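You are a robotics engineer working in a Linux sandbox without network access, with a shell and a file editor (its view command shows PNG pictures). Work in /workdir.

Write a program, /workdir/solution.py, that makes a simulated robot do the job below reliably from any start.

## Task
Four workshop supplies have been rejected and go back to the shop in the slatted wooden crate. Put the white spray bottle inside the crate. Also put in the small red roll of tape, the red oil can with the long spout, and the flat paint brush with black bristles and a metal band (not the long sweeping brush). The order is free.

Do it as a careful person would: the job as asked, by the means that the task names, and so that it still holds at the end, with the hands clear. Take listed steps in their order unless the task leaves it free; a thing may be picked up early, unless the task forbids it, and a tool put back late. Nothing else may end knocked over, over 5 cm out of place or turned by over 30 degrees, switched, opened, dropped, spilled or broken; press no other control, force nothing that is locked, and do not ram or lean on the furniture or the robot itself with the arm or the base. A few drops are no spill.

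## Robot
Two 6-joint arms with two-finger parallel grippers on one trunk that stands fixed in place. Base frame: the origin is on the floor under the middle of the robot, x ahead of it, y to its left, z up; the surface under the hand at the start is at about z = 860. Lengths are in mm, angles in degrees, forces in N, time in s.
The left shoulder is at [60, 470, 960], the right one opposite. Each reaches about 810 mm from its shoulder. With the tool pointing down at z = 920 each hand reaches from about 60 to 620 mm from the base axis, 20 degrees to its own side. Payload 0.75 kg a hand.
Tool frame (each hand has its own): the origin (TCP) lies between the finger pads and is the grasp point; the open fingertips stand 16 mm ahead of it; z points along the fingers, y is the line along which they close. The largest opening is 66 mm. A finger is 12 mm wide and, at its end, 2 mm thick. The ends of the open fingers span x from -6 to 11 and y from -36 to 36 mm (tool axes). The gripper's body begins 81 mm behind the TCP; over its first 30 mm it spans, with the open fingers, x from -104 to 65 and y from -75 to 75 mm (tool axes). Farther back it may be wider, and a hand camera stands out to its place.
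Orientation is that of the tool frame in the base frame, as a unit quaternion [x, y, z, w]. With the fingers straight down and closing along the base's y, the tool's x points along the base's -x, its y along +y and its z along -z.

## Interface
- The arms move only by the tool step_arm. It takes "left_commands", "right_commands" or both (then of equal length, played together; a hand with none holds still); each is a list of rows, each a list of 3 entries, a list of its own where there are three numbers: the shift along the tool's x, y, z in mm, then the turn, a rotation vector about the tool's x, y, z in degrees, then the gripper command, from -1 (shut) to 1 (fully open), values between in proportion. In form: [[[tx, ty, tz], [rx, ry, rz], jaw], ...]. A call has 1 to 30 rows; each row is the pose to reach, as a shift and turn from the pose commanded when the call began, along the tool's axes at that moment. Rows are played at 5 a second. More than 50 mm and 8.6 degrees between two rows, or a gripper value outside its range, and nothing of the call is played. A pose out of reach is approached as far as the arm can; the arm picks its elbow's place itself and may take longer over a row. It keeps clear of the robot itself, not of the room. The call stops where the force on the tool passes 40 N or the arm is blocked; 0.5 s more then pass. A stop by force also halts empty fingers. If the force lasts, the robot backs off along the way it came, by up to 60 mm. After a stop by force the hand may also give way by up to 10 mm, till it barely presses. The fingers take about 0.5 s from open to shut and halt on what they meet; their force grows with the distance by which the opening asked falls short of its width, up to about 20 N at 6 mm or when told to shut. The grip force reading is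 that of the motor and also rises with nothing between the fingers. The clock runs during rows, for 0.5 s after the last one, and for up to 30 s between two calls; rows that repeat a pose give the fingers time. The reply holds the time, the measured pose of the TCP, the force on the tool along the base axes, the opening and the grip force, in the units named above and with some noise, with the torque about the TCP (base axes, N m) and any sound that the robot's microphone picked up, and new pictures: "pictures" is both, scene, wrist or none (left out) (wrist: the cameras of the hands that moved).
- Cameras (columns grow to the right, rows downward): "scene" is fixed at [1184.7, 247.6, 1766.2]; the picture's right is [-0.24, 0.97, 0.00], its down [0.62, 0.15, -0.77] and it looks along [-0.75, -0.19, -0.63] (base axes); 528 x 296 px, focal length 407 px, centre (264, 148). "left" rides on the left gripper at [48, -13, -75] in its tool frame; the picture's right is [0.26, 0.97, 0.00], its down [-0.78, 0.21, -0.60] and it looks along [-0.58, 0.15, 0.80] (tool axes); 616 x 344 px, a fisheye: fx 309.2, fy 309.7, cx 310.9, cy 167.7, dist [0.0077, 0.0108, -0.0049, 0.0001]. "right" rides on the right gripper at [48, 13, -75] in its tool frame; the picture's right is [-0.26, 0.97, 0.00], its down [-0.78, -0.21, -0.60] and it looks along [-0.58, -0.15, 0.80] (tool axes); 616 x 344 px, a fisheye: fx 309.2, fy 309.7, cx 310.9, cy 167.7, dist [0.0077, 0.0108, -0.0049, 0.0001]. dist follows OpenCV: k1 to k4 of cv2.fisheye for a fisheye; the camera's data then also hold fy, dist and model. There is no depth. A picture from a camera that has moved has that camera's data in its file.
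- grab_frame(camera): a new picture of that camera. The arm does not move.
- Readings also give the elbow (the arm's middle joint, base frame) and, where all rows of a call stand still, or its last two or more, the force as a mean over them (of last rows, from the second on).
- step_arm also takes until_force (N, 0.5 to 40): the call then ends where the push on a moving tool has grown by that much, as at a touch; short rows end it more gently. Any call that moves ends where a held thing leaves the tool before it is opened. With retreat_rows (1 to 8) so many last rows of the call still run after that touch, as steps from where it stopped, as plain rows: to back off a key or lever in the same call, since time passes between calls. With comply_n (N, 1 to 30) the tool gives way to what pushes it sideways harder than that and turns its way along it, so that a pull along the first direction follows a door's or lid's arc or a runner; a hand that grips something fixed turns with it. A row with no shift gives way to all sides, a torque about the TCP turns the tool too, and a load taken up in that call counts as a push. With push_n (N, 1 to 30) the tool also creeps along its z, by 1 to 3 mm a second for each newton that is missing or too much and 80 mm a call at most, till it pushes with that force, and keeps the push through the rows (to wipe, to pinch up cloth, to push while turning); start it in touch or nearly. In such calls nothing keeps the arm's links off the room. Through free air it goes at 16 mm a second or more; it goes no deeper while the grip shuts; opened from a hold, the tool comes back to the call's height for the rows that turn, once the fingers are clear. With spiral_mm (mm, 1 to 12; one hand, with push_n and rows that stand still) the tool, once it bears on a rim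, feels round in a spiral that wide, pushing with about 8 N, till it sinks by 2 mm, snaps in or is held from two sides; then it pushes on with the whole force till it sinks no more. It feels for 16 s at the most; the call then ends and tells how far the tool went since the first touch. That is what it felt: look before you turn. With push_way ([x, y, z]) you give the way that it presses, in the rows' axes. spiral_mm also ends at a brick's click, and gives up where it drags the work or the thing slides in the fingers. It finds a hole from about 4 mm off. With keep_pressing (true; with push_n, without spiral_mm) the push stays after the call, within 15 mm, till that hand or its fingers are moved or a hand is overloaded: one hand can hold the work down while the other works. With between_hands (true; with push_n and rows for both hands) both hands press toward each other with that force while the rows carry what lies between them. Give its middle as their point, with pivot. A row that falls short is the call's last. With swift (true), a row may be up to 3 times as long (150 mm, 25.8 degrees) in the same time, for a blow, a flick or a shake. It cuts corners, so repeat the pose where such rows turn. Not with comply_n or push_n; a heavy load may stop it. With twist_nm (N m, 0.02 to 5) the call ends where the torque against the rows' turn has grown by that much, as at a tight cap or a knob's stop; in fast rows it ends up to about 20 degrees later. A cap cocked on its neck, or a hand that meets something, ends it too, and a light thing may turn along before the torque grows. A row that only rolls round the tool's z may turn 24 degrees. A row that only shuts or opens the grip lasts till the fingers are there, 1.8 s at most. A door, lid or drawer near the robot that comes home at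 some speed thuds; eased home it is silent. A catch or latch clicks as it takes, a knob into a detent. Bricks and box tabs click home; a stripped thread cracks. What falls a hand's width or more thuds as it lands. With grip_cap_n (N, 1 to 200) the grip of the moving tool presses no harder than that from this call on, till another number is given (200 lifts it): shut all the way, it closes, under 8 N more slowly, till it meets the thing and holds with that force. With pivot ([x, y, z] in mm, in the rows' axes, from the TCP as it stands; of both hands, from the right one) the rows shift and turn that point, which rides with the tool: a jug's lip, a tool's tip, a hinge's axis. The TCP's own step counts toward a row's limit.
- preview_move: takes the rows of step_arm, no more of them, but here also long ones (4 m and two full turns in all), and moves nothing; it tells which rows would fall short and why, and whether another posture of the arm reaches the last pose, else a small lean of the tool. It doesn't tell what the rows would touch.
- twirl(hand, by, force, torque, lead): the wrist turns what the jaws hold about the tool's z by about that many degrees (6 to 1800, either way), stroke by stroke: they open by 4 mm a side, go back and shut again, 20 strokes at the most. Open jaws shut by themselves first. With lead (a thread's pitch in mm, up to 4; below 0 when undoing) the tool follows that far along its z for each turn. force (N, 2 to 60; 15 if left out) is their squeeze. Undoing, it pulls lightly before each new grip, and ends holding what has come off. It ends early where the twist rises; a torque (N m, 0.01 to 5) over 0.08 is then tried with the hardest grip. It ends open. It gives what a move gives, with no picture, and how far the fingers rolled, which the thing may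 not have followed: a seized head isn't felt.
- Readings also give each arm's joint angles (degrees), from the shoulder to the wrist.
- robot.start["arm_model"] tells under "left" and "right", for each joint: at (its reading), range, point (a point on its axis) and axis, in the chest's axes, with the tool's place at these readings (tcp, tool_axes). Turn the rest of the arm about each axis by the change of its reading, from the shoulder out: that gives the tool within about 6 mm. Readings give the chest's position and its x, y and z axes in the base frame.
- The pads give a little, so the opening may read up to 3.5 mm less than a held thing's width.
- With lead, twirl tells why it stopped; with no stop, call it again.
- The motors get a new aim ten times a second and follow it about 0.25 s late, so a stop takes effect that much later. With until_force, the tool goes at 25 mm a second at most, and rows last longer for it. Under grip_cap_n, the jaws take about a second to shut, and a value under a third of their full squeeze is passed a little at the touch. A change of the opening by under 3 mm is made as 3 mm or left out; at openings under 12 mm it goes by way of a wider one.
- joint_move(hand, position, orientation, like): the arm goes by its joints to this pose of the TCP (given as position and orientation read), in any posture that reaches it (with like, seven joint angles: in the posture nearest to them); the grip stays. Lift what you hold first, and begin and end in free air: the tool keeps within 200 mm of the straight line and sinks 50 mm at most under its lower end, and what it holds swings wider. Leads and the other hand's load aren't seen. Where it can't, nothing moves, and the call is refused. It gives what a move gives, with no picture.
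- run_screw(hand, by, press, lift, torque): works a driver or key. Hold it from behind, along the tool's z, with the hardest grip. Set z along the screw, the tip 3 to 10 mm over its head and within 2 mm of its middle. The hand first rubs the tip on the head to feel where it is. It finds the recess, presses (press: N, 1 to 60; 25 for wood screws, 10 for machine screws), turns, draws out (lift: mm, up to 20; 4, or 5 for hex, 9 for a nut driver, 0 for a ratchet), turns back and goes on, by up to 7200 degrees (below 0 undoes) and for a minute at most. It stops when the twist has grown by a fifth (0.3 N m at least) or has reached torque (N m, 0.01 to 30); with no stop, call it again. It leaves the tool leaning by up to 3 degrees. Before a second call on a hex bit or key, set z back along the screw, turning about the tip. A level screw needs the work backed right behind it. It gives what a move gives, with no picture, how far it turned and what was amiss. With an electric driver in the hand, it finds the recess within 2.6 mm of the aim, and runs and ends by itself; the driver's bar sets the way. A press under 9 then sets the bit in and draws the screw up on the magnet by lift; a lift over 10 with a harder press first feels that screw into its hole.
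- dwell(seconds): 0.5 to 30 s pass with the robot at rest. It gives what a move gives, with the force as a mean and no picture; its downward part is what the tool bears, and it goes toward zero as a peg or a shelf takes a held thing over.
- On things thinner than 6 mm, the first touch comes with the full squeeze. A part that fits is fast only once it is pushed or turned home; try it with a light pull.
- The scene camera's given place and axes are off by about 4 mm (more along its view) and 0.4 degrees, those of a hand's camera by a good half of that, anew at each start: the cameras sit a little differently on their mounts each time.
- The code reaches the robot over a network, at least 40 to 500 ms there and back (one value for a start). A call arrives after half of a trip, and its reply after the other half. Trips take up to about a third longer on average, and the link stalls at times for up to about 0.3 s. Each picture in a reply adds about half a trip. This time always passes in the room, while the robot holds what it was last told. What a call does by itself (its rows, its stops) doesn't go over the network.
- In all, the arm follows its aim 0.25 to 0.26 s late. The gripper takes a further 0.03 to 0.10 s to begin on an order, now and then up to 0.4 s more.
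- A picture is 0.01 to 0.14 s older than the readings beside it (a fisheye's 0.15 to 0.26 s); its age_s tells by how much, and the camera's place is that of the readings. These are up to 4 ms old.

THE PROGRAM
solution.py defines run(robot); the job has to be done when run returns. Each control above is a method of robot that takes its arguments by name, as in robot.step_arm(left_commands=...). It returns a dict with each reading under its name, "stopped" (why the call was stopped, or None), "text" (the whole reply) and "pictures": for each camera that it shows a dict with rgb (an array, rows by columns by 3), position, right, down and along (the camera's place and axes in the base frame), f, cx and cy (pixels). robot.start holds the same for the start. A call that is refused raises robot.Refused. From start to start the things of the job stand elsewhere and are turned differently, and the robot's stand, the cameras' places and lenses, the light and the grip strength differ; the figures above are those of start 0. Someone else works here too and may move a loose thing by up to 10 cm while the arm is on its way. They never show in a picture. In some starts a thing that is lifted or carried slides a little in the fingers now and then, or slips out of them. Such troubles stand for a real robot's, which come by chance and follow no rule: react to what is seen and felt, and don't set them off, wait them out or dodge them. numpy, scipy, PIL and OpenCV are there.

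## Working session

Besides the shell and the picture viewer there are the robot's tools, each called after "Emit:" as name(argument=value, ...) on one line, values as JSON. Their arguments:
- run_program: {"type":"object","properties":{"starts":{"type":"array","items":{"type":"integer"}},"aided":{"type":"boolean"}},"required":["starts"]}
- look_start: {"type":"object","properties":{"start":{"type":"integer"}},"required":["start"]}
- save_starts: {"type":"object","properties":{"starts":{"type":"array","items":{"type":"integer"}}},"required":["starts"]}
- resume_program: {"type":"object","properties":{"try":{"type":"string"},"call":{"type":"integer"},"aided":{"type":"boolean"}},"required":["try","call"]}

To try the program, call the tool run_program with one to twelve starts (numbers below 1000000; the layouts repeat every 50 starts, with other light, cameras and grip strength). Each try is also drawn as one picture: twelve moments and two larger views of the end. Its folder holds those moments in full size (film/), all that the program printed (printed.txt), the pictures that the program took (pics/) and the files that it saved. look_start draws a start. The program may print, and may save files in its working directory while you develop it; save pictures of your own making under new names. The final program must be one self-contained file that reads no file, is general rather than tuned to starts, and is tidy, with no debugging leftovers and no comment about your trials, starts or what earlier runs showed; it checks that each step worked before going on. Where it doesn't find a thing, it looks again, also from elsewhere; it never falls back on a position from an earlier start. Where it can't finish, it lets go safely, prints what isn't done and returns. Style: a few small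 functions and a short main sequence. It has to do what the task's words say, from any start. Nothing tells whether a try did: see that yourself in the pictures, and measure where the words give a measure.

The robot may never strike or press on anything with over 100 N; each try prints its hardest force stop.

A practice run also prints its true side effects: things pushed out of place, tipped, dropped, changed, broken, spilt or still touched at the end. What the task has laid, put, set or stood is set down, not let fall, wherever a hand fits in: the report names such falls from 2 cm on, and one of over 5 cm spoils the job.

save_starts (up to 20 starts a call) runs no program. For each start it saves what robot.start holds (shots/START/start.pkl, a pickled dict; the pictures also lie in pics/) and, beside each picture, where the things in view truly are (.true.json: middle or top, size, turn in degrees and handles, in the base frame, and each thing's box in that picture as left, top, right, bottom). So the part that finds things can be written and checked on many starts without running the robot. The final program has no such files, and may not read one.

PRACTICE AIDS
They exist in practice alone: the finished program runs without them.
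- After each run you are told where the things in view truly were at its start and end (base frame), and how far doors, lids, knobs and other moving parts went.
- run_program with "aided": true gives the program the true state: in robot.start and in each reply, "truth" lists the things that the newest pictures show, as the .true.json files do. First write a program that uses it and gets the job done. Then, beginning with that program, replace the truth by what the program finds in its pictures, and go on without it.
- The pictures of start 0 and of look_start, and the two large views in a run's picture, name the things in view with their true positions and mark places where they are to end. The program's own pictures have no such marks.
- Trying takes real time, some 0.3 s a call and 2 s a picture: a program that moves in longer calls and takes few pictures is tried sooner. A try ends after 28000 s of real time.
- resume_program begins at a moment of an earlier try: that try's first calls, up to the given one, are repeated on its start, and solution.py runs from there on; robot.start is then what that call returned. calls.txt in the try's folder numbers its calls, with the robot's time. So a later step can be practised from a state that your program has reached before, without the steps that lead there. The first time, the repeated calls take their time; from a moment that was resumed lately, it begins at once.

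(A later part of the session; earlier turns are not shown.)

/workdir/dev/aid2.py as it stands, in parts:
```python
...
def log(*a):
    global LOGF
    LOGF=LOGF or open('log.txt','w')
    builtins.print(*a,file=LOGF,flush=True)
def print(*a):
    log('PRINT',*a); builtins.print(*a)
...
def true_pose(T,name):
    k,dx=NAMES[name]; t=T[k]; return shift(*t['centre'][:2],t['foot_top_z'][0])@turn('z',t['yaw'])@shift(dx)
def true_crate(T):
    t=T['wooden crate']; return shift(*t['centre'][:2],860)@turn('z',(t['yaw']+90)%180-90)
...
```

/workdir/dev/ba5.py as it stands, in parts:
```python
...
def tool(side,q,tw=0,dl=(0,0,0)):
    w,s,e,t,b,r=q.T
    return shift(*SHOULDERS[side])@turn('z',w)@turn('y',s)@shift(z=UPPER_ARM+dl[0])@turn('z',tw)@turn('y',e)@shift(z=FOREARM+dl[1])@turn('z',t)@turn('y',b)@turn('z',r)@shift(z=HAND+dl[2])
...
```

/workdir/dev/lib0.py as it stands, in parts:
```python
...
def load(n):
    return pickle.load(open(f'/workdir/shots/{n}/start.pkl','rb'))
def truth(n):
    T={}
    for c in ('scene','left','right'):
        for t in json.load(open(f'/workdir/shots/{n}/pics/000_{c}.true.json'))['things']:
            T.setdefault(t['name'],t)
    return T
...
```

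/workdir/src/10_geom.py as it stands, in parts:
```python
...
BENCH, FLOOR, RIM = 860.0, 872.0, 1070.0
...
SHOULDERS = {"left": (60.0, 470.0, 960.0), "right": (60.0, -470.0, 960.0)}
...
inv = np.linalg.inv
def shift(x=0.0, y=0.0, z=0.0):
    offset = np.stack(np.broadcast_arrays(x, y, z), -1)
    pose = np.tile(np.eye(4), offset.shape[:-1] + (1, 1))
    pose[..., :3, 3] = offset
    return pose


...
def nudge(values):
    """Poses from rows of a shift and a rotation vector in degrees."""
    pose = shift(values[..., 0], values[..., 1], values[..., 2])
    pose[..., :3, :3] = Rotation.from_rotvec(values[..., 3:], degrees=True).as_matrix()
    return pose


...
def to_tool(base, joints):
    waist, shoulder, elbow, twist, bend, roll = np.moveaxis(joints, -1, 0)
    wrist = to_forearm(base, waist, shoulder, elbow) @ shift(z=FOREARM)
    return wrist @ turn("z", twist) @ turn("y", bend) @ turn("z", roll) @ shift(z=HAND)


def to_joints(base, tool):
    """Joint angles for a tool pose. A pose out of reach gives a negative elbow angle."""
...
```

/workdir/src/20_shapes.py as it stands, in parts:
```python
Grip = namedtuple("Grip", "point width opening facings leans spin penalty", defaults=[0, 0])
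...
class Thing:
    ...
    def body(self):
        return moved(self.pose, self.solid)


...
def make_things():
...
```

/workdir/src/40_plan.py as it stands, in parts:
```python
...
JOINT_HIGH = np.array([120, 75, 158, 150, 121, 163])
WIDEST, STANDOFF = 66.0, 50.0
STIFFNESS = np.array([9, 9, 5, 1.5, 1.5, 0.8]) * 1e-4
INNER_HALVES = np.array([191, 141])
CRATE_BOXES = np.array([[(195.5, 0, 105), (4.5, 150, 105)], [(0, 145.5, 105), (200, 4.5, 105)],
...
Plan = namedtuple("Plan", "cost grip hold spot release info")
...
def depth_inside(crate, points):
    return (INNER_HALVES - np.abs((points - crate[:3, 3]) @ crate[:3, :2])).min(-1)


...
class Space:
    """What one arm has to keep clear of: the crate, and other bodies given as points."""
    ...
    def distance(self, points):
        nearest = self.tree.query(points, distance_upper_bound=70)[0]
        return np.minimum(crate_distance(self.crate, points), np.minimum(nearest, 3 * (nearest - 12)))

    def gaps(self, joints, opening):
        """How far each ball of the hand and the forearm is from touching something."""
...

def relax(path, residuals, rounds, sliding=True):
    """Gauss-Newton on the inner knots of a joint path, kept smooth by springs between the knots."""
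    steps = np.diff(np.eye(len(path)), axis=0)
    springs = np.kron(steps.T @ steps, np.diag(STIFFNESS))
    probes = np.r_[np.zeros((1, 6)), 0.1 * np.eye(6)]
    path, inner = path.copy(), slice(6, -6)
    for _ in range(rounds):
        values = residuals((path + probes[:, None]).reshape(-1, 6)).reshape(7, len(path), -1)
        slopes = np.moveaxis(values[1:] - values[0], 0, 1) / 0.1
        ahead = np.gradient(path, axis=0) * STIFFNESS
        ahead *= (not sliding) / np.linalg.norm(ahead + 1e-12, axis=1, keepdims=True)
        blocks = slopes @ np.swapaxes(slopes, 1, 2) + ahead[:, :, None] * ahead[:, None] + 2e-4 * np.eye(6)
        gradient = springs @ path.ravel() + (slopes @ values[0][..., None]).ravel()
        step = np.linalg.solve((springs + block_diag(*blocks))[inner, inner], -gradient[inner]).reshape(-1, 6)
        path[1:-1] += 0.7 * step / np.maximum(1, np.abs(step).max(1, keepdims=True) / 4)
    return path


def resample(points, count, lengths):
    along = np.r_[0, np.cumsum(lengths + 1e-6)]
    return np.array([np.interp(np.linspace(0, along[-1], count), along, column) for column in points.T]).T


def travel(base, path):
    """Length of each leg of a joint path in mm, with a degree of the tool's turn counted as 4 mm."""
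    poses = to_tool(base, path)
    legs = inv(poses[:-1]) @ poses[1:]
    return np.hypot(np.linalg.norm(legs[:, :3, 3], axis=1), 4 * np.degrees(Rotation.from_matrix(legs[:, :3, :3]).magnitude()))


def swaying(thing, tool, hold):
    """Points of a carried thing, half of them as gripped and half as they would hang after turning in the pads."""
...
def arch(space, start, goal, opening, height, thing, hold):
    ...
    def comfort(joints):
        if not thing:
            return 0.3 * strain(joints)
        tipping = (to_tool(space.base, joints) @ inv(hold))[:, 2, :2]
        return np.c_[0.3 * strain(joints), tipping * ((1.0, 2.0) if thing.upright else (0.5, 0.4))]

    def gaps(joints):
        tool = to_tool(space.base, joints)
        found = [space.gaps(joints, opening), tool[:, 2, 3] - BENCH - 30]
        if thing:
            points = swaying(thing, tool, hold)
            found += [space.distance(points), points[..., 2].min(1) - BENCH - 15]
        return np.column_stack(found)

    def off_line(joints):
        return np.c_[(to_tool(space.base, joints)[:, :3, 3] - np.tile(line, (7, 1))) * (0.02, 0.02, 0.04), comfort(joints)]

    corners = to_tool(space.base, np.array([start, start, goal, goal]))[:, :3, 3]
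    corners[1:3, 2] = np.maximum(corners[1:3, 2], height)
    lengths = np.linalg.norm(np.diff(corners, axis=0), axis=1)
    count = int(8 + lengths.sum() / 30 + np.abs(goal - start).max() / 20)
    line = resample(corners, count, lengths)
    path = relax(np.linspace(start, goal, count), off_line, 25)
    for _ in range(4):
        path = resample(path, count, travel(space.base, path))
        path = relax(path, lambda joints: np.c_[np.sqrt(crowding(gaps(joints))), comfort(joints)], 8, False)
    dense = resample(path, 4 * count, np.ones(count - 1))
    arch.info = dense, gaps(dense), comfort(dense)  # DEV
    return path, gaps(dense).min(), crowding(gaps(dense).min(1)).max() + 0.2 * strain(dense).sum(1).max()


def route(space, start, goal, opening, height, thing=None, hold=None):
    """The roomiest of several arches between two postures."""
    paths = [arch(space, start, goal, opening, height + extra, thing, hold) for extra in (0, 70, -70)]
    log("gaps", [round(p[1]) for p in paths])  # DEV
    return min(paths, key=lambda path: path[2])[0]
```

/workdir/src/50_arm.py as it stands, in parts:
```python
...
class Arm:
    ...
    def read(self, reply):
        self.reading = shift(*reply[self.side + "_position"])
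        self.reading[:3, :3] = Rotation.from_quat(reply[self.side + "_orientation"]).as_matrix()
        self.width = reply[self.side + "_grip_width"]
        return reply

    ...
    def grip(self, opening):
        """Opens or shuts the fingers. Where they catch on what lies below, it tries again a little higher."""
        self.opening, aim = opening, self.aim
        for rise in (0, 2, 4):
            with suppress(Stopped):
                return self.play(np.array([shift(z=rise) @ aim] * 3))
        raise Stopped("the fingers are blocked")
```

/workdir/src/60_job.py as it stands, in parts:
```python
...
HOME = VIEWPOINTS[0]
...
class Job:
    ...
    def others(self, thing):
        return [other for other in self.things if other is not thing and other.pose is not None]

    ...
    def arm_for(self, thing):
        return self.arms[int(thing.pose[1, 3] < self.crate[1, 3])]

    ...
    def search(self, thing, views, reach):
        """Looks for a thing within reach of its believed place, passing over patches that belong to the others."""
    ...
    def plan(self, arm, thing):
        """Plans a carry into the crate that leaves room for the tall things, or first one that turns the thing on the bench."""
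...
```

```bash
cd /workdir && cp -r src /tmp/src_011 && python - <<'E'
import re
s=open('src/40_plan.py').read()
old=s[s.index('def relax('):s.index('def resample(')]
new='''def seesawing(path):
    """Springs and their rest lengths for the legs where shoulder and elbow of a nearly straight arm turn against each other.

    Their friction would read as a large force there.
    """
    rest = 0.4 * np.sign(np.arange(len(path) - 1) + 0.5 - path[:, 2].argmin())[:, None]
    straight = (path[1:, 2:3] + path[:-1, 2:3]) / 2 < BENT
    return 0.3 * straight * (np.diff(path, axis=0) / rest < 1.5) * (0, 1, 1, 0, 0, 0), rest


def relax(path, residuals, rounds, heavy, sliding):
    """Gauss-Newton on the inner knots of a joint path, kept smooth by springs between the knots."""
    legs = np.kron(np.diff(np.eye(len(path)), axis=0), np.eye(6))
    probes = np.r_[np.zeros((1, 6)), 0.1 * np.eye(6)]
    path, inner = path.copy(), slice(6, -6)
    for _ in range(rounds):
        values = residuals((path + probes[:, None]).reshape(-1, 6)).reshape(7, len(path), -1)
        slopes = np.moveaxis(values[1:] - values[0], 0, 1) / 0.1
        ahead = np.gradient(path, axis=0) * STIFFNESS
        ahead *= (not sliding) / np.linalg.norm(ahead + 1e-12, axis=1, keepdims=True)
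        blocks = slopes @ np.swapaxes(slopes, 1, 2) + ahead[:, :, None] * ahead[:, None] + 2e-4 * np.eye(6)
        extra, rest = seesawing(path)
        springs = legs.T * (STIFFNESS + heavy * extra).ravel() @ legs
        gradient = springs @ path.ravel() - legs.T @ (heavy * extra * rest).ravel() + (slopes @ values[0][..., None]).ravel()
        step = np.linalg.solve((springs + block_diag(*blocks))[inner, inner], -gradient[inner]).reshape(-1, 6)
        path[1:-1] += 0.7 * step / np.maximum(1, np.abs(step).max(1, keepdims=True) / 4)
    return path


'''
s=s.replace(old,new)
s=s.replace("WIDEST, STANDOFF = 66.0, 50.0","WIDEST, STANDOFF, BENT = 66.0, 50.0, 56.0")
s=s.replace("path = relax(np.linspace(start, goal, count), off_line, 25)","heavy = bool(thing and thing.upright) * HEAVY\n    path = relax(np.linspace(start, goal, count), off_line, 25, False, True)")
s=s.replace("comfort(joints)], 8, False)","comfort(joints)], 8, heavy, False)")
s=s.replace("INNER_HALVES =","HEAVY = 1\nINNER_HALVES =")
open('src/40_plan.py','w').write(s)
E
cat > dev/plan8.py <<'E'
from vis0 import *
import vis0,types
exec(open('/workdir/src/60_job.py').read(),vis0.__dict__)
vis0.dev_plan=lambda *a:None; vis0.log=lambda *a:None
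Job=vis0.Job; HOME=vis0.HOME
P=[0.816,2.335,0.074,-2.097,0.995,-0.745,-2.591,-0.266]
def force(path,w):
    q=(path[1:]+path[:-1])/2; dq=np.diff(path,axis=0); w=[0,P[0],P[1]][w]
    tcp=to_tool(np.eye(4),q)[:,:3,3]; Ls=(tcp[:,0]*np.cos(np.radians(q[:,0]))+tcp[:,1]*np.sin(np.radians(q[:,0])))/1000; Le=Ls-.306*np.sin(np.radians(q[:,1]))
    s=.303*np.sin(np.radians(q[:,2]/2)); g=s/(s**6+P[2]**6)**(1/3); sg=np.tanh(dq/.15)
    te=w*Le+sg[:,2]*(P[3]+P[4]*Le+P[7]*w*Le); ts=w*Ls+sg[:,1]*(P[5]+P[6]*Ls+P[7]*w*Ls)
    return -g*(te-ts/2)
def rows(base,path,pace=25):
    path=resample(path,8*len(path),np.ones(len(path)-1)); l=travel(base,path); return resample(path,int(l.sum()/pace)+3,l)
def mkjob(n):
    T=lib0.truth(n); j=Job.__new__(Job); j.things=make_things(); j.crate=true_crate(T); j.clutter=np.zeros((0,3))
    j.arms=[types.SimpleNamespace(base=shift(*v),side=k) for k,v in SHOULDERS.items()]
    for t in j.things: t.pose=true_pose(T,t.name)
    return j
def sweep(n):
    j=mkjob(n); out=[]
    for t in j.things:
        for k in range(3):
            a=j.arm_for(t); t.tries+=1; p=j.plan(a,t); out.append((n,t.name,a.base,j.crate,[o.body() for o in j.others(t)],t.pose,p._replace(grip=tuple(p.grip))))
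            t.pose=p.spot; t.packed=depth_inside(j.crate,p.spot[:3,3])>0
            if t.packed: break
    return [o[:-1]+(tuple(o[-1]),) for o in out]
if __name__=='__main__':
    for n in map(int,sys.argv[2:]):
        t0=time.time(); R=sweep(n); pickle.dump(R,open('/tmp/sweep_%s_%d.pkl'%(sys.argv[1],n),'wb')); s=''
        for _,name,base,crate,bodies,src,p in R:
            p=Plan(*p); g=p.info[1][0]; e=[to_joints(base,x@p.hold)[2] for x in (src,p.release,shift(z=235)@p.release)]
            s+=' | %s %.1f %s'%(name[-3:],p.cost-np.exp(-g[-1]/10),np.r_[g[:-2].min(),g[-2]].round().astype(int))
            if name[-3:] in ('can','tle'): s+=' L%.0f e%s'%(p.info[0][1],np.round(e).astype(int))
        print('%2d'%n,crate[:2,3],s,'%.0fs'%(time.time()-t0),flush=True)
E
cd dev; export OMP_NUM_THREADS=1; (python plan8.py a $(seq 0 19) > /tmp/a1.txt 2>&1 &) ; python plan8.py a $(seq 20 39) > /tmp/a2.txt 2>&1; sleep 15; cat /tmp/a1.txt /tmp/a2.txt
```

```text
 0 [520. -40.]  | ush 0.6 [14 39] | ape 0.3 [17 30] | can 1.0 [13 18] L45 e[122  36 -30] | tle 0.5 [35 35] L60 e[ 78  49 -36] 12s
 1 [470. -90.]  | ush 0.6 [14 38] | ape 0.6 [12 19] | can 1.2 [10 18] L45 e[110  35 -31] | tle 0.1 [47 31] L48 e[96 90 -4] 11s
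 2 [470. -40.]  | ush 0.6 [15 38] | ape 0.1 [27 61] | can 1.7 [19  0] L44 e[ 48  52 -19] | tle 0.2 [38 41] L60 e[117  71 -17] 14s
 3 [470.  60.]  | ush 0.2 [25 26] | ape 0.6 [12 52] | can 0.5 [34 30] L42 e[ 61  63 -11] | tle 0.3 [37 14] L60 e[102  82  -6] 12s
 4 [470. -90.]  | ush 0.6 [14 39] | ape 0.1 [24 38] | can 2.0 [ 5 10] L34 e[100  42 -35] | tle 0.1 [50 32] L50 e[106  91  -2] 14s
 5 [520.  10.]  | ush 0.3 [21 47] | ape 0.5 [19 25] | can 0.5 [25 22] L45 e[121  43 -25] | tle 0.5 [31 20] L60 e[108  47 -37] 10s
 6 [520. -40.]  | ush 0.5 [16 42] | ape 0.3 [20 26] | can 1.0 [13 18] L45 e[ 85  36 -30] | tle 0.4 [36 33] L60 e[102  49 -36] 9s
 7 [470. -90.]  | ush 0.6 [14 39] | ape 0.3 [21 20] | can 1.2 [10 18] L45 e[106  35 -31] | tle 0.1 [50 32] L50 e[113  90  -2] 11s
 8 [394. -89.]  | ush 1.2 [ 9 16] | ape 0.2 [28 29] | can 0.5 [28 20] L45 e[ 98  40 -28] | tle 0.0 [61 55] L46 e[105  94   5] 11s
 9 [434. -21.]  | ush 0.4 [18 42] | ape 0.1 [29 53] | can 0.5 [25 22] L31 e[101  53 -23] | tle 0.2 [39 20] L59 e[110  84  -5] 10s
10 [470. -40.]  | ush 0.0 [ 79 291] | ush 0.6 [15 37] | ape 0.1 [26 57] | can 0.4 [32 21] L45 e[123  42 -26] | tle 0.1 [45 29] L53 e[109  88  -4] 14s
11 [449. -26.]  | ush 0.2 [23 47] | ape 0.4 [18 33] | can 0.5 [30 21] L45 e[114  43 -25] | tle 0.3 [33 35] L60 e[115  67 -21] 10s
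12 [513.  34.]  | ush 0.5 [17 28] | ape 0.4 [17 56] | can 0.7 [12 60] L20 e[53 95 44] | can 0.3 [38 32] L45 e[113  52 -19] | tle 0.3 [35 19] L60 e[ 99  78 -10] 20s
13 [520.  10.]  | ush 0.3 [21 46] | ape 0.5 [17 27] | can 1.7 [19 66] L-20 e[77 93 32] | can 0.5 [24 23] L45 e[ 84  42 -27] | tle 0.5 [32 21] L60 e[121  49 -36] 17s
14 [470. -40.]  | ush 0.7 [15 23] | ape 0.5 [14 70] | can 0.3 [34 76] L20 e[58 92 39] | can 0.2 [39 33] L45 e[114  57 -15] | tle 0.1 [35 30] L59 e[83 87 -2] 19s
15 [470.  60.]  | ush 0.3 [26 38] | ape 0.5 [15 49] | can 1.2 [15 10] L-18 e[ 93  58 -27] | tle 0.3 [31 34] L60 e[ 99  59 -28] 10s
16 [410.  -7.]  | ush 0.4 [22 24] | ape 0.1 [28 51] | can 0.2 [20 83] L20 e[ 94 103  54] | can 0.5 [20 22] L39 e[119  44 -27] | tle 0.1 [33 30] L59 e[108  83  -5] 18s
17 [520. -90.]  | ush 1.1 [ 7 31] | ape 0.4 [17 28] | can 0.2 [21 76] L20 e[80 89 35] | can 1.9 [ 1 18] L38 e[100  39 -36] | tle 0.3 [30 30] L54 e[77 86 -5] 23s
18 [462. -65.]  | ush 0.9 [10 40] | ape 0.3 [19 61] | can 0.3 [37 34] L45 e[111  52 -19] | tle 0.2 [38 27] L50 e[87 91 -1] 8s
19 [470. -40.]  | ush 0.6 [15 35] | ape 0.1 [25 53] | can 0.3 [ 38 112] L-20 e[ 80 106  51] | can 0.4 [33 22] L45 e[116  42 -26] | tle 0.1 [44 27] L53 e[109  87  -4] 18s
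20 [351.  29.]  | ush 0.2 [21 30] | ape 0.2 [19 41] | can 0.3 [23 20] L37 e[122  87  35] | tle 0.2 [41 45] L60 e[78 85 -4] 10s
21 [470.  60.]  | ush 0.2 [27 37] | ape 0.5 [14 42] | can 0.4 [18 70] L-6 e[ 96 107  50] | can 0.1 [51 29] L45 e[147  69  -4] | tle 0.6 [36 14] L60 e[ 67  78 -11] 18s
22 [520. -40.]  | ush 0.5 [17 40] | ape 0.3 [19 31] | can 0.8 [ 33 112] L-20 e[ 44  63 -21] | can 1.0 [14 18] L45 e[ 95  36 -30] | tle 0.4 [38 33] L60 e[ 92  49 -36] 17s
23 [470.  60.]  | ush 0.3 [25 26] | ape 0.4 [17 55] | can 0.5 [17 81] L12 e[69 99 47] | can 0.1 [46 29] L45 e[120  70  -4] | tle 0.3 [34 19] L60 e[80 82 -6] 17s
24 [384. -12.]  | ush 0.3 [22 42] | ape 0.2 [22 29] | can 1.0 [17 21] L13 e[ 86  58 -28] | tle 0.0 [44 48] L54 e[113  88  -3] 10s
25 [520. -90.]  | ush 0.0 [ 75 152] | ush 1.1 [ 7 31] | ape 0.5 [17 26] | can 6.8 [41 94] L-20 e[ 59  66 -18] | can 2.0 [ 1 18] L38 e[ 76  40 -36] | tle 0.1 [39 23] L57 e[109  85  -5] 29s
26 [470. -90.]  | ush 0.6 [14 38] | ape 0.4 [18 38] | can 0.4 [30 80] L-20 e[71 85 10] | can 1.2 [11 18] L45 e[ 87  35 -31] | tle 0.1 [50 31] L50 e[119  90  -3] 17s
27 [470. -40.]  | ush 0.6 [15 34] | ape 0.6 [13 66] | can 0.2 [37 35] L45 e[ 71  55 -17] | tle 0.1 [45 28] L53 e[115  88  -3] 10s
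28 [363.  47.]  | ush 0.2 [24 34] | ape 0.2 [22 69] | can 0.5 [18 21] L20 e[100  75  -5] | tle 0.1 [44 26] L54 e[110  87  -4] 9s
29 [470. -40.]  | ush 0.3 [21 44] | ape 0.3 [23 36] | can 0.4 [23 69] L-20 e[79 93 31] | can 0.5 [24 25] L45 e[ 90  42 -27] | tle 0.3 [35 32] L60 e[ 92  63 -25] 16s
30 [470.  10.]  | ush 0.5 [16 45] | ape 0.2 [21 63] | can 0.8 [23 24] L9 e[ 89  53 -33] | tle 0.3 [32 22] L60 e[77 83 -5] 9s
31 [461.  -8.]  | ush 0.5 [15 41] | ape 0.6 [14 26] | can 0.3 [ 42 122] L-15 e[85 93 29] | can 0.1 [37 35] L45 e[122  70  -4] | tle 0.1 [42 26] L55 e[95 87 -4] 19s
32 [470. -90.]  | ush 0.6 [14 39] | ape 0.4 [17 36] | can 0.2 [20 95] L19 e[ 89 108  59] | can 1.1 [11 18] L45 e[127  35 -31] | tle 0.1 [50 32] L50 e[114  90  -2] 20s
33 [455. -71.]  | ush 0.4 [19 41] | ape 0.3 [22 23] | can 0.4 [19 74] L20 e[ 65 106  58] | can 0.6 [21 22] L45 e[101  40 -28] | tle 0.1 [34 33] L50 e[109  90  -3] 19s
34 [549. -36.]  | ush 0.6 [16 47] | ape 0.4 [19 34] | can 1.2 [ 8 59] L12 e[69 97 37] | can 1.4 [ 6 19] L34 e[114  41 -36] | tle 0.4 [31 12] L60 e[80 82 -7] 20s
35 [477. -11.]  | ush 1.0 [12 17] | ape 0.2 [22 46] | can 0.3 [ 56 114] L12 e[56 85 24] | can 0.3 [41 25] L45 e[113  55 -17] | tle 0.4 [47 26] L60 e[106  47 -37] 21s
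36 [470. -40.]  | ush 0.6 [15 33] | ape 0.1 [26 57] | can 0.4 [33 21] L45 e[ 99  43 -26] | tle 0.1 [32 29] L60 e[81 90 15] 9s
37 [518.   2.]  | ush 0.3 [21 48] | ape 0.5 [19 29] | can 1.4 [ 7 20] L45 e[104  41 -27] | tle 0.4 [31 25] L60 e[103  48 -37] 11s
38 [517.  41.]  | ush 0.6 [12 41] | ape 0.5 [14 58] | can 0.7 [19 18] L20 e[100  45 -31] | tle 0.3 [33 29] L60 e[114  64 -23] 10s
39 [470. -40.]  | ush 0.3 [22 42] | ape 0.5 [15 20] | can 0.5 [27 25] L45 e[114  41 -27] | tle 0.1 [44 33] L53 e[109  88  -4] 10s
```

```bash
cd /workdir && cat > dev/plan9.py <<'E'
from plan8 import *
import vis0
things={t.name:t for t in make_things()}
def test(n,tag,names=('spray bottle','oil can')):
    s=''
    for _,name,base,crate,bodies,src,p in pickle.load(open('/tmp/sweep_%s_%d.pkl'%(tag,n),'rb')):
        p=Plan(*p); grip=Grip(*p.grip); t=things[name]
        if name not in names or depth_inside(crate,p.spot[:3,3])<0: continue
        sp=Space(base,crate,bodies); s+=' || '+name[-3:]
        for H in (0,1):
            vis0.HEAVY=H
            path=vis0.route(sp,to_joints(base,shift(z=40)@src@p.hold),to_joints(base,shift(z=25)@p.release@p.hold),grip.width,RIM+grip.point[2]+45,t,p.hold)
            d=resample(path,6*len(path),np.ones(len(path)-1)); tool=to_tool(base,d); pts=swaying(t,tool,p.hold)
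            r=rows(base,path); F=force(r,1+(name!='oil can')); tip=np.degrees(np.arccos((tool@inv(p.hold))[:,2,2].clip(-1,1))).max()
            s+=' | hand %3.0f thing %3.0f e %2.0f tip %2.0f F %3.0f %2.0f n%d'%(sp.gaps(d,grip.width).min(),sp.distance(pts).min(),d[:,2].min(),tip,F.min(),F.max(),len(r))
    print('%2d'%n,s,flush=True)
if __name__=='__main__':
    for n in map(int,sys.argv[2:]): test(n,sys.argv[1])
E
cd dev; export OMP_NUM_THREADS=1; (python plan9.py a 0 1 2 3 4 5 8 11 12 > /tmp/a1.txt 2>&1 &) ; time python plan9.py a 13 15 17 20 21 25 29 34 35 38 > /tmp/a2.txt 2>&1; sleep 3; cat /tmp/a1.txt /tmp/a2.txt
```

```text
 0  || can | hand  13 thing  20 e 29 tip  7 F -34  4 n36 | hand  13 thing  20 e 28 tip  6 F -25  4 n54 || tle | hand  59 thing  21 e 31 tip  6 F -36 27 n42 | hand  59 thing  21 e 36 tip  7 F -14  3 n43
 1  || can | hand  10 thing  20 e 28 tip  7 F -34 29 n38 | hand  10 thing  20 e 27 tip 21 F -20  2 n65 || tle | hand  79 thing  30 e 33 tip 11 F -34 23 n41 | hand  79 thing  31 e 39 tip 10 F -23 18 n43
 2  || can | hand  20 thing   5 e 32 tip  8 F -27 26 n39 | hand  20 thing   5 e 32 tip  9 F -17  6 n41 || tle | hand  61 thing  40 e 33 tip  8 F -35 19 n34 | hand  61 thing  41 e 38 tip  7 F -23 15 n37
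 3  || can | hand  40 thing  30 e 38 tip  5 F -22  7 n40 | hand  40 thing  30 e 41 tip  5 F  -8  6 n42 || tle | hand  60 thing  13 e 31 tip 14 F -36 28 n37 | hand  60 thing  14 e 35 tip 13 F -22 19 n40
 4  || can | hand  21 thing  12 e 29 tip 17 F -33 30 n42 | hand  21 thing  12 e 29 tip 17 F -19  7 n49 || tle | hand  75 thing  30 e 32 tip 10 F -33 23 n34 | hand  75 thing  30 e 34 tip 10 F -24 17 n36
 5  || can | hand  25 thing  23 e 34 tip  6 F -31  4 n37 | hand  25 thing  23 e 34 tip  8 F -21  6 n49 || tle | hand  56 thing  20 e 28 tip 10 F -38 28 n40 | hand  56 thing  20 e 29 tip 17 F -27  4 n60
 8  || can | hand  37 thing  21 e 33 tip  6 F -32  4 n39 | hand  37 thing  21 e 31 tip  6 F -21  5 n49 || tle | hand  85 thing  54 e 33 tip  6 F -33 22 n34 | hand  85 thing  50 e 44 tip  9 F -22 17 n36
11  || can | hand  30 thing  23 e 36 tip  6 F -29  4 n36 | hand  30 thing  23 e 33 tip  6 F -21  7 n58 || tle | hand  57 thing  33 e 34 tip  8 F -35 24 n37 | hand  57 thing  33 e 38 tip  7 F -22  4 n43
12  || can | hand  51 thing  33 e 37 tip  6 F -29  5 n34 | hand  51 thing  33 e 37 tip  6 F -20  6 n38 || tle | hand  59 thing  19 e 30 tip 15 F -36 28 n34 | hand  59 thing  19 e 31 tip 14 F -23 20 n41
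13  || can | hand  24 thing  25 e 34 tip  7 F -31  4 n40 | hand  24 thing  25 e 31 tip  8 F -20  9 n48 || tle | hand  57 thing  21 e 31 tip  9 F -38 30 n37 | hand  57 thing  21 e 31 tip 13 F -36  4 n50
15  || can | hand  35 thing  10 e 27 tip 43 F -32 31 n71 | hand  35 thing   8 e 31 tip 15 F -20  9 n74 || tle | hand  56 thing  33 e 30 tip 10 F -36 27 n37 | hand  56 thing  34 e 31 tip 14 F -23  5 n51
17  || can | hand   2 thing  21 e 29 tip 20 F -33 20 n39 | hand   2 thing  21 e 29 tip 20 F -20  4 n41 || tle | hand  68 thing  28 e 32 tip 10 F -34 24 n42 | hand  68 thing  27 e 33 tip 11 F -15 18 n43
20  || can | hand  24 thing  21 e 53 tip  8 F -21 14 n37 | hand  24 thing  21 e 53 tip  8 F -20 10 n39 || tle | hand  63 thing  42 e 33 tip  8 F -35 22 n38 | hand  63 thing  41 e 34 tip  8 F -32 19 n38
21  || can | hand  59 thing  30 e 49 tip  6 F -23  4 n35 | hand  59 thing  30 e 43 tip  6 F -21  5 n41 || tle | hand  60 thing  13 e 31 tip 14 F -35 27 n39 | hand  60 thing  13 e 32 tip 14 F -22 18 n40
25  || can | hand   2 thing  20 e 29 tip 19 F -33  5 n40 | hand   2 thing  20 e 28 tip 19 F -31  6 n42 || tle | hand  64 thing  23 e 33 tip 11 F -34 21 n35 | hand  64 thing  23 e 39 tip 11 F -23 18 n37
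29  || can | hand  24 thing  27 e 33 tip  7 F -31  4 n39 | hand  24 thing  27 e 32 tip  8 F -24  6 n44 || tle | hand  59 thing  21 e 32 tip  5 F -35 29 n42 | hand  59 thing  20 e 35 tip  5 F -24  5 n44
34  || can | hand  10 thing  22 e 29 tip 19 F -33 30 n36 | hand  10 thing  22 e 29 tip 19 F -24  7 n42 || tle | hand  56 thing   9 e 31 tip 10 F -35 27 n35 | hand  56 thing  12 e 33 tip 10 F -14 18 n36
35  || can | hand  58 thing  27 e 37 tip  5 F -29  5 n34 | hand  58 thing  27 e 37 tip  6 F -22  5 n39 || tle | hand  68 thing  20 e 27 tip 17 F -39 31 n52 | hand  68 thing  21 e 29 tip 24 F -25  6 n51
38  || can | hand  25 thing  19 e 30 tip 12 F -31 30 n42 | hand  25 thing  19 e 31 tip 12 F -22  7 n48 || tle | hand  58 thing  28 e 30 tip 12 F -37 26 n33 | hand  58 thing  27 e 32 tip 13 F -24 18 n39
real	1m38.589s
user	1m30.768s
sys	0m6.314s
```

```bash
cd /workdir && cat > dev/plan10.py <<'E'
from plan8 import *
import vis0
things={t.name:t for t in make_things()}
def show(n,want,tag='a'):
    for _,name,base,crate,bodies,src,p in pickle.load(open('/tmp/sweep_%s_%d.pkl'%(tag,n),'rb')):
        p=Plan(*p); grip=Grip(*p.grip); t=things[name]
        if name[-3:]!=want or depth_inside(crate,p.spot[:3,3])<0: continue
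        sp=Space(base,crate,bodies)
        path=vis0.route(sp,to_joints(base,shift(z=40)@src@p.hold),to_joints(base,shift(z=25)@p.release@p.hold),grip.width,RIM+grip.point[2]+45,t,p.hold)
        tool=to_tool(base,path); F=np.r_[0,force(path,1+(name!='oil can'))]; tip=np.degrees(np.arccos((tool@inv(p.hold))[:,2,2].clip(-1,1)))
        print(n,name); print(np.c_[path,tool[:,:3,3],tip,F,sp.distance(swaying(t,tool,p.hold)).min(1)].round().astype(int))
for a in sys.argv[1:]: show(int(a[3:]),a[:3])
E
cd dev; export OMP_NUM_THREADS=1; python plan10.py can0 tle13 tle20
```

```text
0 oil can
[[ -45   -4  117   30   27  -41  367  230 1009    0    0   65]
 [ -43   -5  112   31   31  -42  385  237 1036    2   -5   85]
 [ -41   -2  106   30   37  -42  407  244 1053    1  -12   93]
 [ -40    1   99   29   42  -42  431  247 1071    0  -12   97]
 [ -38    5   91   29   46  -42  456  247 1090    0  -13   98]
 [ -37    9   83   28   51  -42  481  246 1110    0  -14   97]
 [ -36   14   73   28   56  -41  505  244 1129    0  -16   95]
 [ -35   19   63   27   61  -39  528  240 1148    0  -18   91]
 [ -35   24   53   26   66  -37  545  233 1161    1  -20   85]
 [ -35   24   49   25   69  -34  539  232 1185    0   -6   83]
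 [ -36   23   45   23   72  -31  527  224 1209    1   -6   81]
 [ -37   23   42   22   74  -27  515  212 1231    1   -7   81]
 [ -40   23   41   19   73  -24  499  186 1236    2   -7   68]
 [ -42   22   41   18   72  -21  487  167 1243    3   -7   66]
 [ -44   22   41   16   72  -19  472  149 1248    3   -7   69]
 [ -46   22   40   14   72  -16  455  131 1252    3   -7   72]
 [ -48   21   40   12   73  -14  435  114 1255    3   -7   76]
 [ -50   21   39   10   74  -12  412   97 1258    2   -8   78]
 [ -53   21   39    9   75  -11  388   80 1261    2   -8   81]
 [ -56   20   39    9   76  -10  363   66 1264    1   -8   84]
 [ -60   20   38    9   77  -10  336   52 1266    1   -8   87]
 [ -60   20   38    9   77  -10  334   55 1271    1   -8   92]
 [ -60   19   38    9   78  -10  330   57 1274    1   -8   95]
 [ -59   19   37    9   77  -10  340   65 1281    2   -8  101]
 [ -58   19   37    9   75  -10  351   68 1293    5   -8  112]
 [ -59   18   34    8   81   -9  327   75 1300    2   -9  121]
 [ -61   18   28    8   84   -8  306   79 1332    5  -10  152]
 [ -55   17   28    7   87   -7  340  113 1331    4  -10  151]
 [ -55   23   28    7   83   -7  367   77 1289    1    7  110]
 [ -55   27   28    7   79   -8  384   56 1268    1    6   89]
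 [ -54   30   29    7   75   -9  401   35 1248    2    5   77]
 [ -54   33   29    8   70  -10  418   16 1226    3    5   71]
 [ -54   36   29    9   67  -11  432    0 1199    3    4   72]
 [ -54   39   30   10   65  -12  444  -12 1170    2    4   72]
 [ -54   42   30   11   63  -15  457  -22 1141    1    4   80]
 [ -54   45   30   14   60  -18  472  -30 1113    1    3   91]
 [ -54   48   30   17   56  -23  491  -36 1087    3    3   99]
 [ -53   51   31   21   51  -28  513  -41 1071    6    3   94]
 [ -53   51   31   20   50  -26  513  -43 1065    6    3   64]
 [ -51   52   31   18   49  -24  529  -33 1060    6    3   60]
 [ -50   56   32   21   52  -30  544  -14 1006    0    3   20]]
13 spray bottle
[[  30  -27  114   17   35  -19  329 -277 1150    0    0   92]
 [  28  -24  107   15   38  -18  349 -277 1182    1  -14   91]
 [  26  -18   98   14   41  -16  381 -277 1203    0  -15   95]
 [  25  -12   89   13   43  -14  413 -275 1222    0  -16   95]
 [  23   -5   80   12   46  -13  449 -272 1238    0  -17   93]
 [  22    3   71   11   48  -12  487 -267 1249    1  -19   89]
 [  21   12   60   10   52  -11  529 -258 1246    3  -22   81]
 [  22   12   49    9   60  -10  508 -259 1302    1   -9   83]
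 [  23   11   46    9   63   -9  496 -258 1319    0  -10   81]
 [  25   11   42    7   68   -7  475 -252 1341    0  -11   77]
 [  27   11   38    6   72   -6  452 -243 1362    1  -12   76]
 [  31   10   33    5   75   -4  421 -229 1386    2  -13   82]
 [  38   10   32    3   76   -3  394 -200 1389    2  -13   71]
 [  44    9   32    2   76   -1  365 -171 1395    3  -13   76]
 [  51    9   31    0   73    0  330 -138 1411    7  -14   88]
 [  51   15   32    0   66    0  363  -99 1385    7    5   61]
 [  51   18   32    1   61    0  383  -70 1370    9    4   53]
 [  51   21   33    1   58    0  398  -51 1348    8    3   44]
 [  50   25   33    0   57    0  422  -38 1314    5    3   55]
 [  48   28   33   -1   52    1  457  -32 1295    7    3   58]
 [  47   28   34   -3   48    4  475  -38 1302   11    2   52]
 [  45   29   34   -2   44    4  489  -43 1306   13    2   47]
 [  47   29   35   -2   45    4  478  -28 1297   12    2   53]
 [  47   30   35   -5   54    7  475  -41 1260    2    2   41]
 [  46   30   34   -7   54   11  488  -52 1262    4  -37   43]
 [  45   30   34    0   55    3  480  -43 1253    2   -5   43]
 [  47   31   35  -15   54   20  501  -59 1255    5    2   37]
 [  42   31   35  -10   50   16  529  -77 1257    7    2   34]
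 [  43   35   35  -17   49   21  547  -70 1225    4    2   29]
 [  40   37   36  -14   44   18  579  -76 1203    6    2   24]
 [  39   38   43  -13   40   15  587  -80 1147    0    2   21]]
20 spray bottle
[[   7   19   71   59  106  -99  384 -265 1150    0    0   90]
 [   6   17   68   60  106  -94  382 -266 1176    0   -7   89]
 [   6   16   66   61  104  -89  390 -267 1193    0   -8   91]
 [   5   15   64   61  101  -84  399 -267 1209    1   -8   91]
 [   5   14   63   60   97  -79  407 -266 1224    1   -8   90]
 [   5   13   61   59   94  -73  414 -264 1241    1   -8   89]
 [   6   12   58   57   91  -67  419 -262 1258    1   -9   88]
 [   7   11   56   55   88  -61  421 -259 1277    1   -9   87]
 [   9   10   53   52   85  -55  419 -255 1296    1   -9   85]
 [  11    8   50   48   84  -48  414 -250 1316    1  -10   80]
 [  14    7   47   44   83  -41  404 -244 1335    1  -10   76]
 [  17    7   44   39   82  -34  390 -236 1354    0  -11   74]
 [  22    6   40   34   82  -29  374 -224 1370    0  -12   73]
 [  26    6   38   31   83  -24  355 -212 1383    0  -13   74]
 [  31    5   36   27   83  -20  335 -199 1393    1  -13   77]
 [  37    5   34   23   83  -16  310 -185 1404    2  -14   85]
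 [  44    6   34   18   81  -13  299 -158 1400    2    6   80]
 [  49    7   34   14   77  -11  288 -130 1397    3    6   77]
 [  54    9   35   11   74   -8  280 -100 1391    4    5   69]
 [  57   11   35    9   70   -7  278  -75 1383    4    5   63]
 [  59   12   36    8   68   -6  281  -59 1375    5    4   59]
 [  60   15   36    5   65   -4  294  -41 1362    5    4   57]
 [  60   17   38    2   62   -2  310  -24 1339    4    4   57]
 [  60   18   41    0   59    0  324  -11 1314    2    3   64]
 [  61   19   44   -3   56    3  331   -5 1295    2    3   67]
 [  62   19   47   -8   53    8  338    2 1274    1    2   78]
 [  63   19   51  -14   50   15  347    6 1253    1    2   68]
 [  64   20   55  -21   47   23  355    9 1229    1    2   65]
 [  65   18   62  -31   44   34  358    0 1214    3   19   60]
 [  67   15   70  -42   41   47  352  -11 1202    6   17   53]
 [  69   12   77  -52   40   58  339  -22 1192    8   15   44]
 [  70   11   79  -50   43   59  334  -33 1175    4   14   41]
 [  69   12   80  -48   45   59  335  -39 1147    0    2   45]]
```

```bash
cd /workdir && python - <<'E'
s=open('src/40_plan.py').read()
old=s[s.index('def seesawing('):s.index('def resample(')]
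new='''def settle(path, blocks, gradient, top):
    """The step that balances the springs between the knots of a path against the pull on each knot.

    Given the knot where the arm is straightest, shoulder and elbow are made to turn the same way about it:
    turned against each other in a nearly straight arm, their friction reads as a large force.
    """
    legs = np.diff(np.eye(len(path)), axis=0)
    rest = 0.3 * np.sign(np.arange(len(legs)) + 0.5 - top)[:, None]
    straight = (np.abs(legs) @ path[:, 2:3] < 2 * BENT) * (0, 1, 1, 0, 0, 0) * (top > 0)
    step, tight, stretch = np.zeros_like(path), np.zeros(straight.shape), np.kron(legs, np.eye(6))
    for _ in range(6 if top else 1):
        springs = stretch.T * (STIFFNESS + tight).ravel() @ stretch + block_diag(*blocks)
        pull = legs.T @ (tight * rest - (STIFFNESS + tight) * (legs @ path)) - gradient
        step[1:-1] = np.linalg.solve(springs[6:-6, 6:-6], pull[1:-1].ravel()).reshape(-1, 6)
        tight = np.maximum(tight, straight * (legs @ (path + step) / rest < 1))
    return step


def relax(path, residuals, rounds, sliding, top=0):
    """Gauss-Newton on the inner knots of a joint path. Unless sliding, the knots keep their places along it."""
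    probes = np.r_[np.zeros((1, 6)), 0.1 * np.eye(6)]
    for _ in range(rounds):
        values = residuals((path + probes[:, None]).reshape(-1, 6)).reshape(7, len(path), -1)
        slopes = np.moveaxis(values[1:] - values[0], 0, 1) / 0.1
        ahead = np.gradient(path, axis=0) * STIFFNESS
        ahead *= (not sliding) / np.linalg.norm(ahead + 1e-12, axis=1, keepdims=True)
        blocks = slopes @ np.swapaxes(slopes, 1, 2) + ahead[:, :, None] * ahead[:, None] + 2e-4 * np.eye(6)
        step = settle(path, blocks, (slopes @ values[0][..., None])[..., 0], top)
        path = path + 0.7 * step / np.maximum(1, np.abs(step).max(1, keepdims=True) / 4)
    return path


'''
s=s.replace(old,new)
s=s.replace("off_line, 25, False, True)","off_line, 25, True)")
s=s.replace("comfort(joints)], 8, heavy, False)","comfort(joints)], 8, False, heavy * path[:, 2].argmin())")
open('src/40_plan.py','w').write(s)
E
cd dev; export OMP_NUM_THREADS=1; python plan10.py can0 tle13 | awk 'NR%1==0' | cut -c1-70; (python plan9.py a 0 1 2 3 4 5 8 11 12 > /tmp/a1.txt 2>&1 &) ; time python plan9.py a 13 15 17 20 21 25 29 34 35 38 > /tmp/a2.txt 2>&1; sleep 3; cat /tmp/a1.txt /tmp/a2.txt | sed 's/| hand[^|]*| hand/|/g'
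```

```text
0 oil can
[[ -45   -4  117   30   27  -41  367  230 1009    0    0   65]
 [ -43   -3  110   32   34  -44  395  237 1039    1  -11   86]
 [ -42    2  101   33   42  -48  425  242 1061    0  -12   93]
 [ -40    7   90   34   49  -52  457  244 1082    0  -13   95]
 [ -40   14   79   36   57  -55  489  243 1101    0  -14   94]
 [ -39   22   66   37   65  -58  519  238 1116    0  -17   91]
 [ -39   30   53   38   73  -59  542  229 1121    1  -20   82]
 [ -41   29   44   37   79  -54  530  224 1170    1   -7   78]
 [ -43   29   38   37   83  -49  514  211 1207    2   -8   70]
 [ -46   29   34   35   83  -42  496  182 1234    3   -9   65]
 [ -50   29   32   32   80  -37  475  141 1245    5   -9   65]
 [ -53   28   32   28   78  -33  453  108 1248    5   -8   67]
 [ -56   28   32   25   78  -29  427   80 1250    4   -8   70]
 [ -59   28   32   22   77  -25  398   55 1251    3   -8   73]
 [ -60   27   31   21   77  -24  383   43 1256    4   -8   78]
 [ -57   27   31   22   79  -25  405   71 1256    2   -8   76]
 [ -54   27   31   23   81  -27  426  101 1257    2   -8   77]
 [ -53   27   30   23   82  -27  430  110 1259    1   -8   81]
 [ -53   26   30   23   83  -27  428  112 1263    2   -9   84]
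 [ -53   26   30   17   81  -19  413   91 1265    1   -9   85]
 [ -54   26   29   10   79  -12  397   71 1270    2   -8   90]
 [ -54   26   29    7   76   -7  388   55 1281    5   -8  102]
 [ -55   25   29    8   73   -9  391   52 1295    9   -8  116]
 [ -54   30   29    8   73   -9  405   30 1248    4    5   80]
 [ -54   35   29    8   68  -10  426    6 1211    3    4   71]
 [ -54   39   30   10   65  -13  445  -12 1170    2    4   73]
 [ -54   44   30   12   61  -17  467  -25 1129    2    4   86]
 [ -53   48   30   16   56  -22  493  -35 1091    3    3   97]
 [ -52   52   31   21   48  -27  527  -41 1067    8    3   67]
 [ -50   54   31   23   45  -29  552  -31 1045    9    2   51]
 [ -50   56   32   21   52  -30  544  -14 1006    0    4   20]]
13 spray bottle
[[  30  -27  114   17   35  -19  329 -277 1150    0    0   92]
 [  29  -25  108   15   37  -17  345 -278 1180    2  -14   92]
 [  27  -20  101   13   40  -14  368 -279 1196    1  -15   96]
 [  26  -15   95   10   42  -12  395 -279 1212    0  -16   99]
 [  25  -10   88    8   43  -10  422 -278 1227    0  -16  100]
 [  24   -6   81    6   45   -7  448 -276 1240    0  -18  100]
 [  24    0   74    4   47   -5  473 -274 1253    0  -19   98]
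 [  24    5   66    2   50   -2  497 -271 1265    0  -21   95]
 [  24    9   59    0   53    0  515 -267 1273    1  -23   92]
 [  25    9   53   -2   58    2  502 -271 1305    0   -9   96]
 [  26    9   50   -3   61    3  492 -273 1320    0  -10   97]
 [  27    8   45   -3   67    3  473 -272 1343    0  -11   99]
 [  27    8   45   -3   67    3  470 -273 1346    1  -11  100]
 [  28    8   43    0   69    0  452 -258 1357    1  -11   88]
 [  30    7   41    3   71   -3  436 -244 1365    1  -12   80]
 [  31    7   41    5   71   -4  425 -233 1371    2  -12   73]
 [  32    7   40    7   70   -6  413 -219 1377    3  -12   68]
 [  33    7   40    8   70   -6  406 -215 1381    4  -12   69]
 [  33    6   40    8   70   -6  403 -214 1388    5  -12   75]
 [  33    6   38    8   73   -6  394 -218 1391    4  -13   79]
 [  32    6   32   10   76   -7  376 -233 1427    8  -14  117]
 [  36    9   32    6   76   -4  391 -208 1400    4    5   84]
 [  40   12   32    0   71    0  402 -177 1392    5    4   73]
 [  44   14   33   -2   65    2  407 -147 1393    9    4   70]
 [  42   14   33    0   66    0  415 -154 1385    7    4   65]
 [  42   14   33    0   65    0  419 -152 1383    8    4   63]
 [  45   14   33    2   64   -2  401 -126 1384    9    4   60]
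 [  47   17   34    4   60   -3  393  -90 1375   10    3   56]
 [  48   20   34    5   57   -4  407  -65 1353    9    3   44]
 [  49   23   34    5   56   -4  416  -46 1328    7    2   47]
 [  48   26   35    8   56   -8  430  -29 1292    4    2   61]
 [  47   27   35   11   56  -10  430  -27 1288    4    2   63]
 [  49   27   35    2   55   -1  435  -27 1282    3    2   63]
 [  51   27   35   -7   55    8  444  -31 1279    3    2   57]
 [  51   27   36  -10   54   11  454  -35 1278    4    2   51]
 [  51   28   36   -9   54   10  452  -32 1271    3    2   48]
 [  51   28   36  -13   55   15  459  -38 1264    2    2   49]
 [  49   29   37  -16   54   19  485  -51 1253    3    2   40]
 [  45   32   37  -15   51   19  523  -66 1235    3    2   34]
 [  42   35   39  -14   46   17  555  -68 1195    2    2   20]
 [  39   38   43  -13   40   15  587  -80 1147    0    2   21]]
 0  || can |  13 thing  20 e 29 tip  9 F -28  3 n55 || tle |  59 thing  21 e 32 tip  6 F -16  3 n41
 1  || can |  10 thing  20 e 27 tip  9 F -31  1 n51 || tle |  79 thing  30 e 34 tip 10 F -21 18 n43
 2  || can |  20 thing   5 e 32 tip  8 F  -9  5 n42 || tle |  61 thing  41 e 34 tip  7 F -24 14 n39
 3  || can |  40 thing  30 e 36 tip  5 F  -9  6 n43 || tle |  60 thing  12 e 33 tip 12 F -33 19 n43
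 4  || can |  21 thing  12 e 30 tip 18 F -20  5 n49 || tle |  75 thing  31 e 35 tip 10 F -23 18 n36
 5  || can |  25 thing  23 e 33 tip  8 F -26  6 n46 || tle |  56 thing  20 e 30 tip 12 F -36  3 n51
 8  || can |  37 thing  21 e 31 tip  6 F -20  4 n46 || tle |  85 thing  54 e 36 tip  7 F -22 17 n36
11  || can |  30 thing  23 e 33 tip  6 F -21  6 n42 || tle |  57 thing  33 e 36 tip  9 F -24  5 n50
12  || can |  51 thing  33 e 37 tip  6 F -21  5 n37 || tle |  59 thing  19 e 31 tip 14 F -23 18 n38
13  || can |  24 thing  25 e 31 tip  6 F -19  6 n44 || tle |  57 thing  19 e 32 tip 10 F -35  4 n48
15  || can |  35 thing   8 e 38 tip 48 F -20  9 n75 || tle |  56 thing  34 e 38 tip 14 F -22  4 n53
17  || can |   2 thing  21 e 29 tip 19 F -20  4 n41 || tle |  68 thing  28 e 33 tip 10 F -16 18 n43
20  || can |  24 thing  21 e 51 tip  7 F -20 11 n40 || tle |  63 thing  41 e 33 tip  8 F -15 19 n39
21  || can |  58 thing  30 e 50 tip  6 F -21  4 n38 || tle |  60 thing  12 e 32 tip 15 F -16 20 n40
25  || can |   2 thing  20 e 29 tip 19 F -24  4 n43 || tle |  64 thing  23 e 38 tip 11 F -22 19 n39
29  || can |  24 thing  27 e 32 tip  8 F -20  4 n54 || tle |  59 thing  20 e 34 tip  6 F -21  5 n48
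34  || can |  10 thing  22 e 30 tip 19 F -24  5 n44 || tle |  56 thing  12 e 32 tip  9 F -34 21 n36
35  || can |  58 thing  27 e 37 tip  6 F -20  5 n40 || tle |  68 thing  20 e 30 tip 25 F -33  6 n65
38  || can |  25 thing  19 e 31 tip 15 F -21 10 n52 || tle |  58 thing  27 e 31 tip 13 F -25 20 n41
real	1m26.224s
user	1m20.923s
sys	0m4.623s
```

```bash
cd /workdir && cat > dev/stops.py <<'E'
from vis0 import *
for d in sorted(glob.glob('/workdir/runs/*')):
    if len(sys.argv)>1 and d.split('/')[-1][:3] not in sys.argv[1:]: continue
    try: L=pickle.load(open(d+'/log.pkl','rb'))
    except Exception: continue
    if isinstance(L,tuple): L=L[1]
    prev={}
    for i,(name,kw,r) in enumerate(L):
        for side in SHOULDERS:
            if side+'_position' not in r: continue
            P=shift(*r[side+'_position']); P[:3,:3]=Rotation.from_quat(r[side+'_orientation']).as_matrix(); B=shift(*SHOULDERS[side])
            if name=='step_arm' and side+'_commands' in kw and r['stopped'] and side in prev:
                rows=kw[side+'_commands']; m=re.search(r'row (\d+)',r['stopped']); k=int(m[1]) if m else len(rows)
                Q=to_joints(B,prev[side]@nudge(np.array([[0]*6]+[a+b for a,b,_ in rows],float)))
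                print(d.split('/')[-1],i+1,side,'row',k,'/',len(rows),'w',r[side+'_grip_width'],'s,e:',Q[max(k-3,0):k+1,1:3].round().astype(int).tolist(),'now',to_joints(B,P)[1:3],'f',np.array(r[side+'_force']),r['stopped'][30:70])
            prev[side]=P
E
cd dev; OMP_NUM_THREADS=1 python stops.py
```

```text
Traceback (most recent call last):
  File "/workdir/dev/stops.py", line 8, in <module>
    for i,(name,kw,r) in enumerate(L):
          ^^^^^^^^^^^
ValueError: too many values to unpack (expected 3)
```

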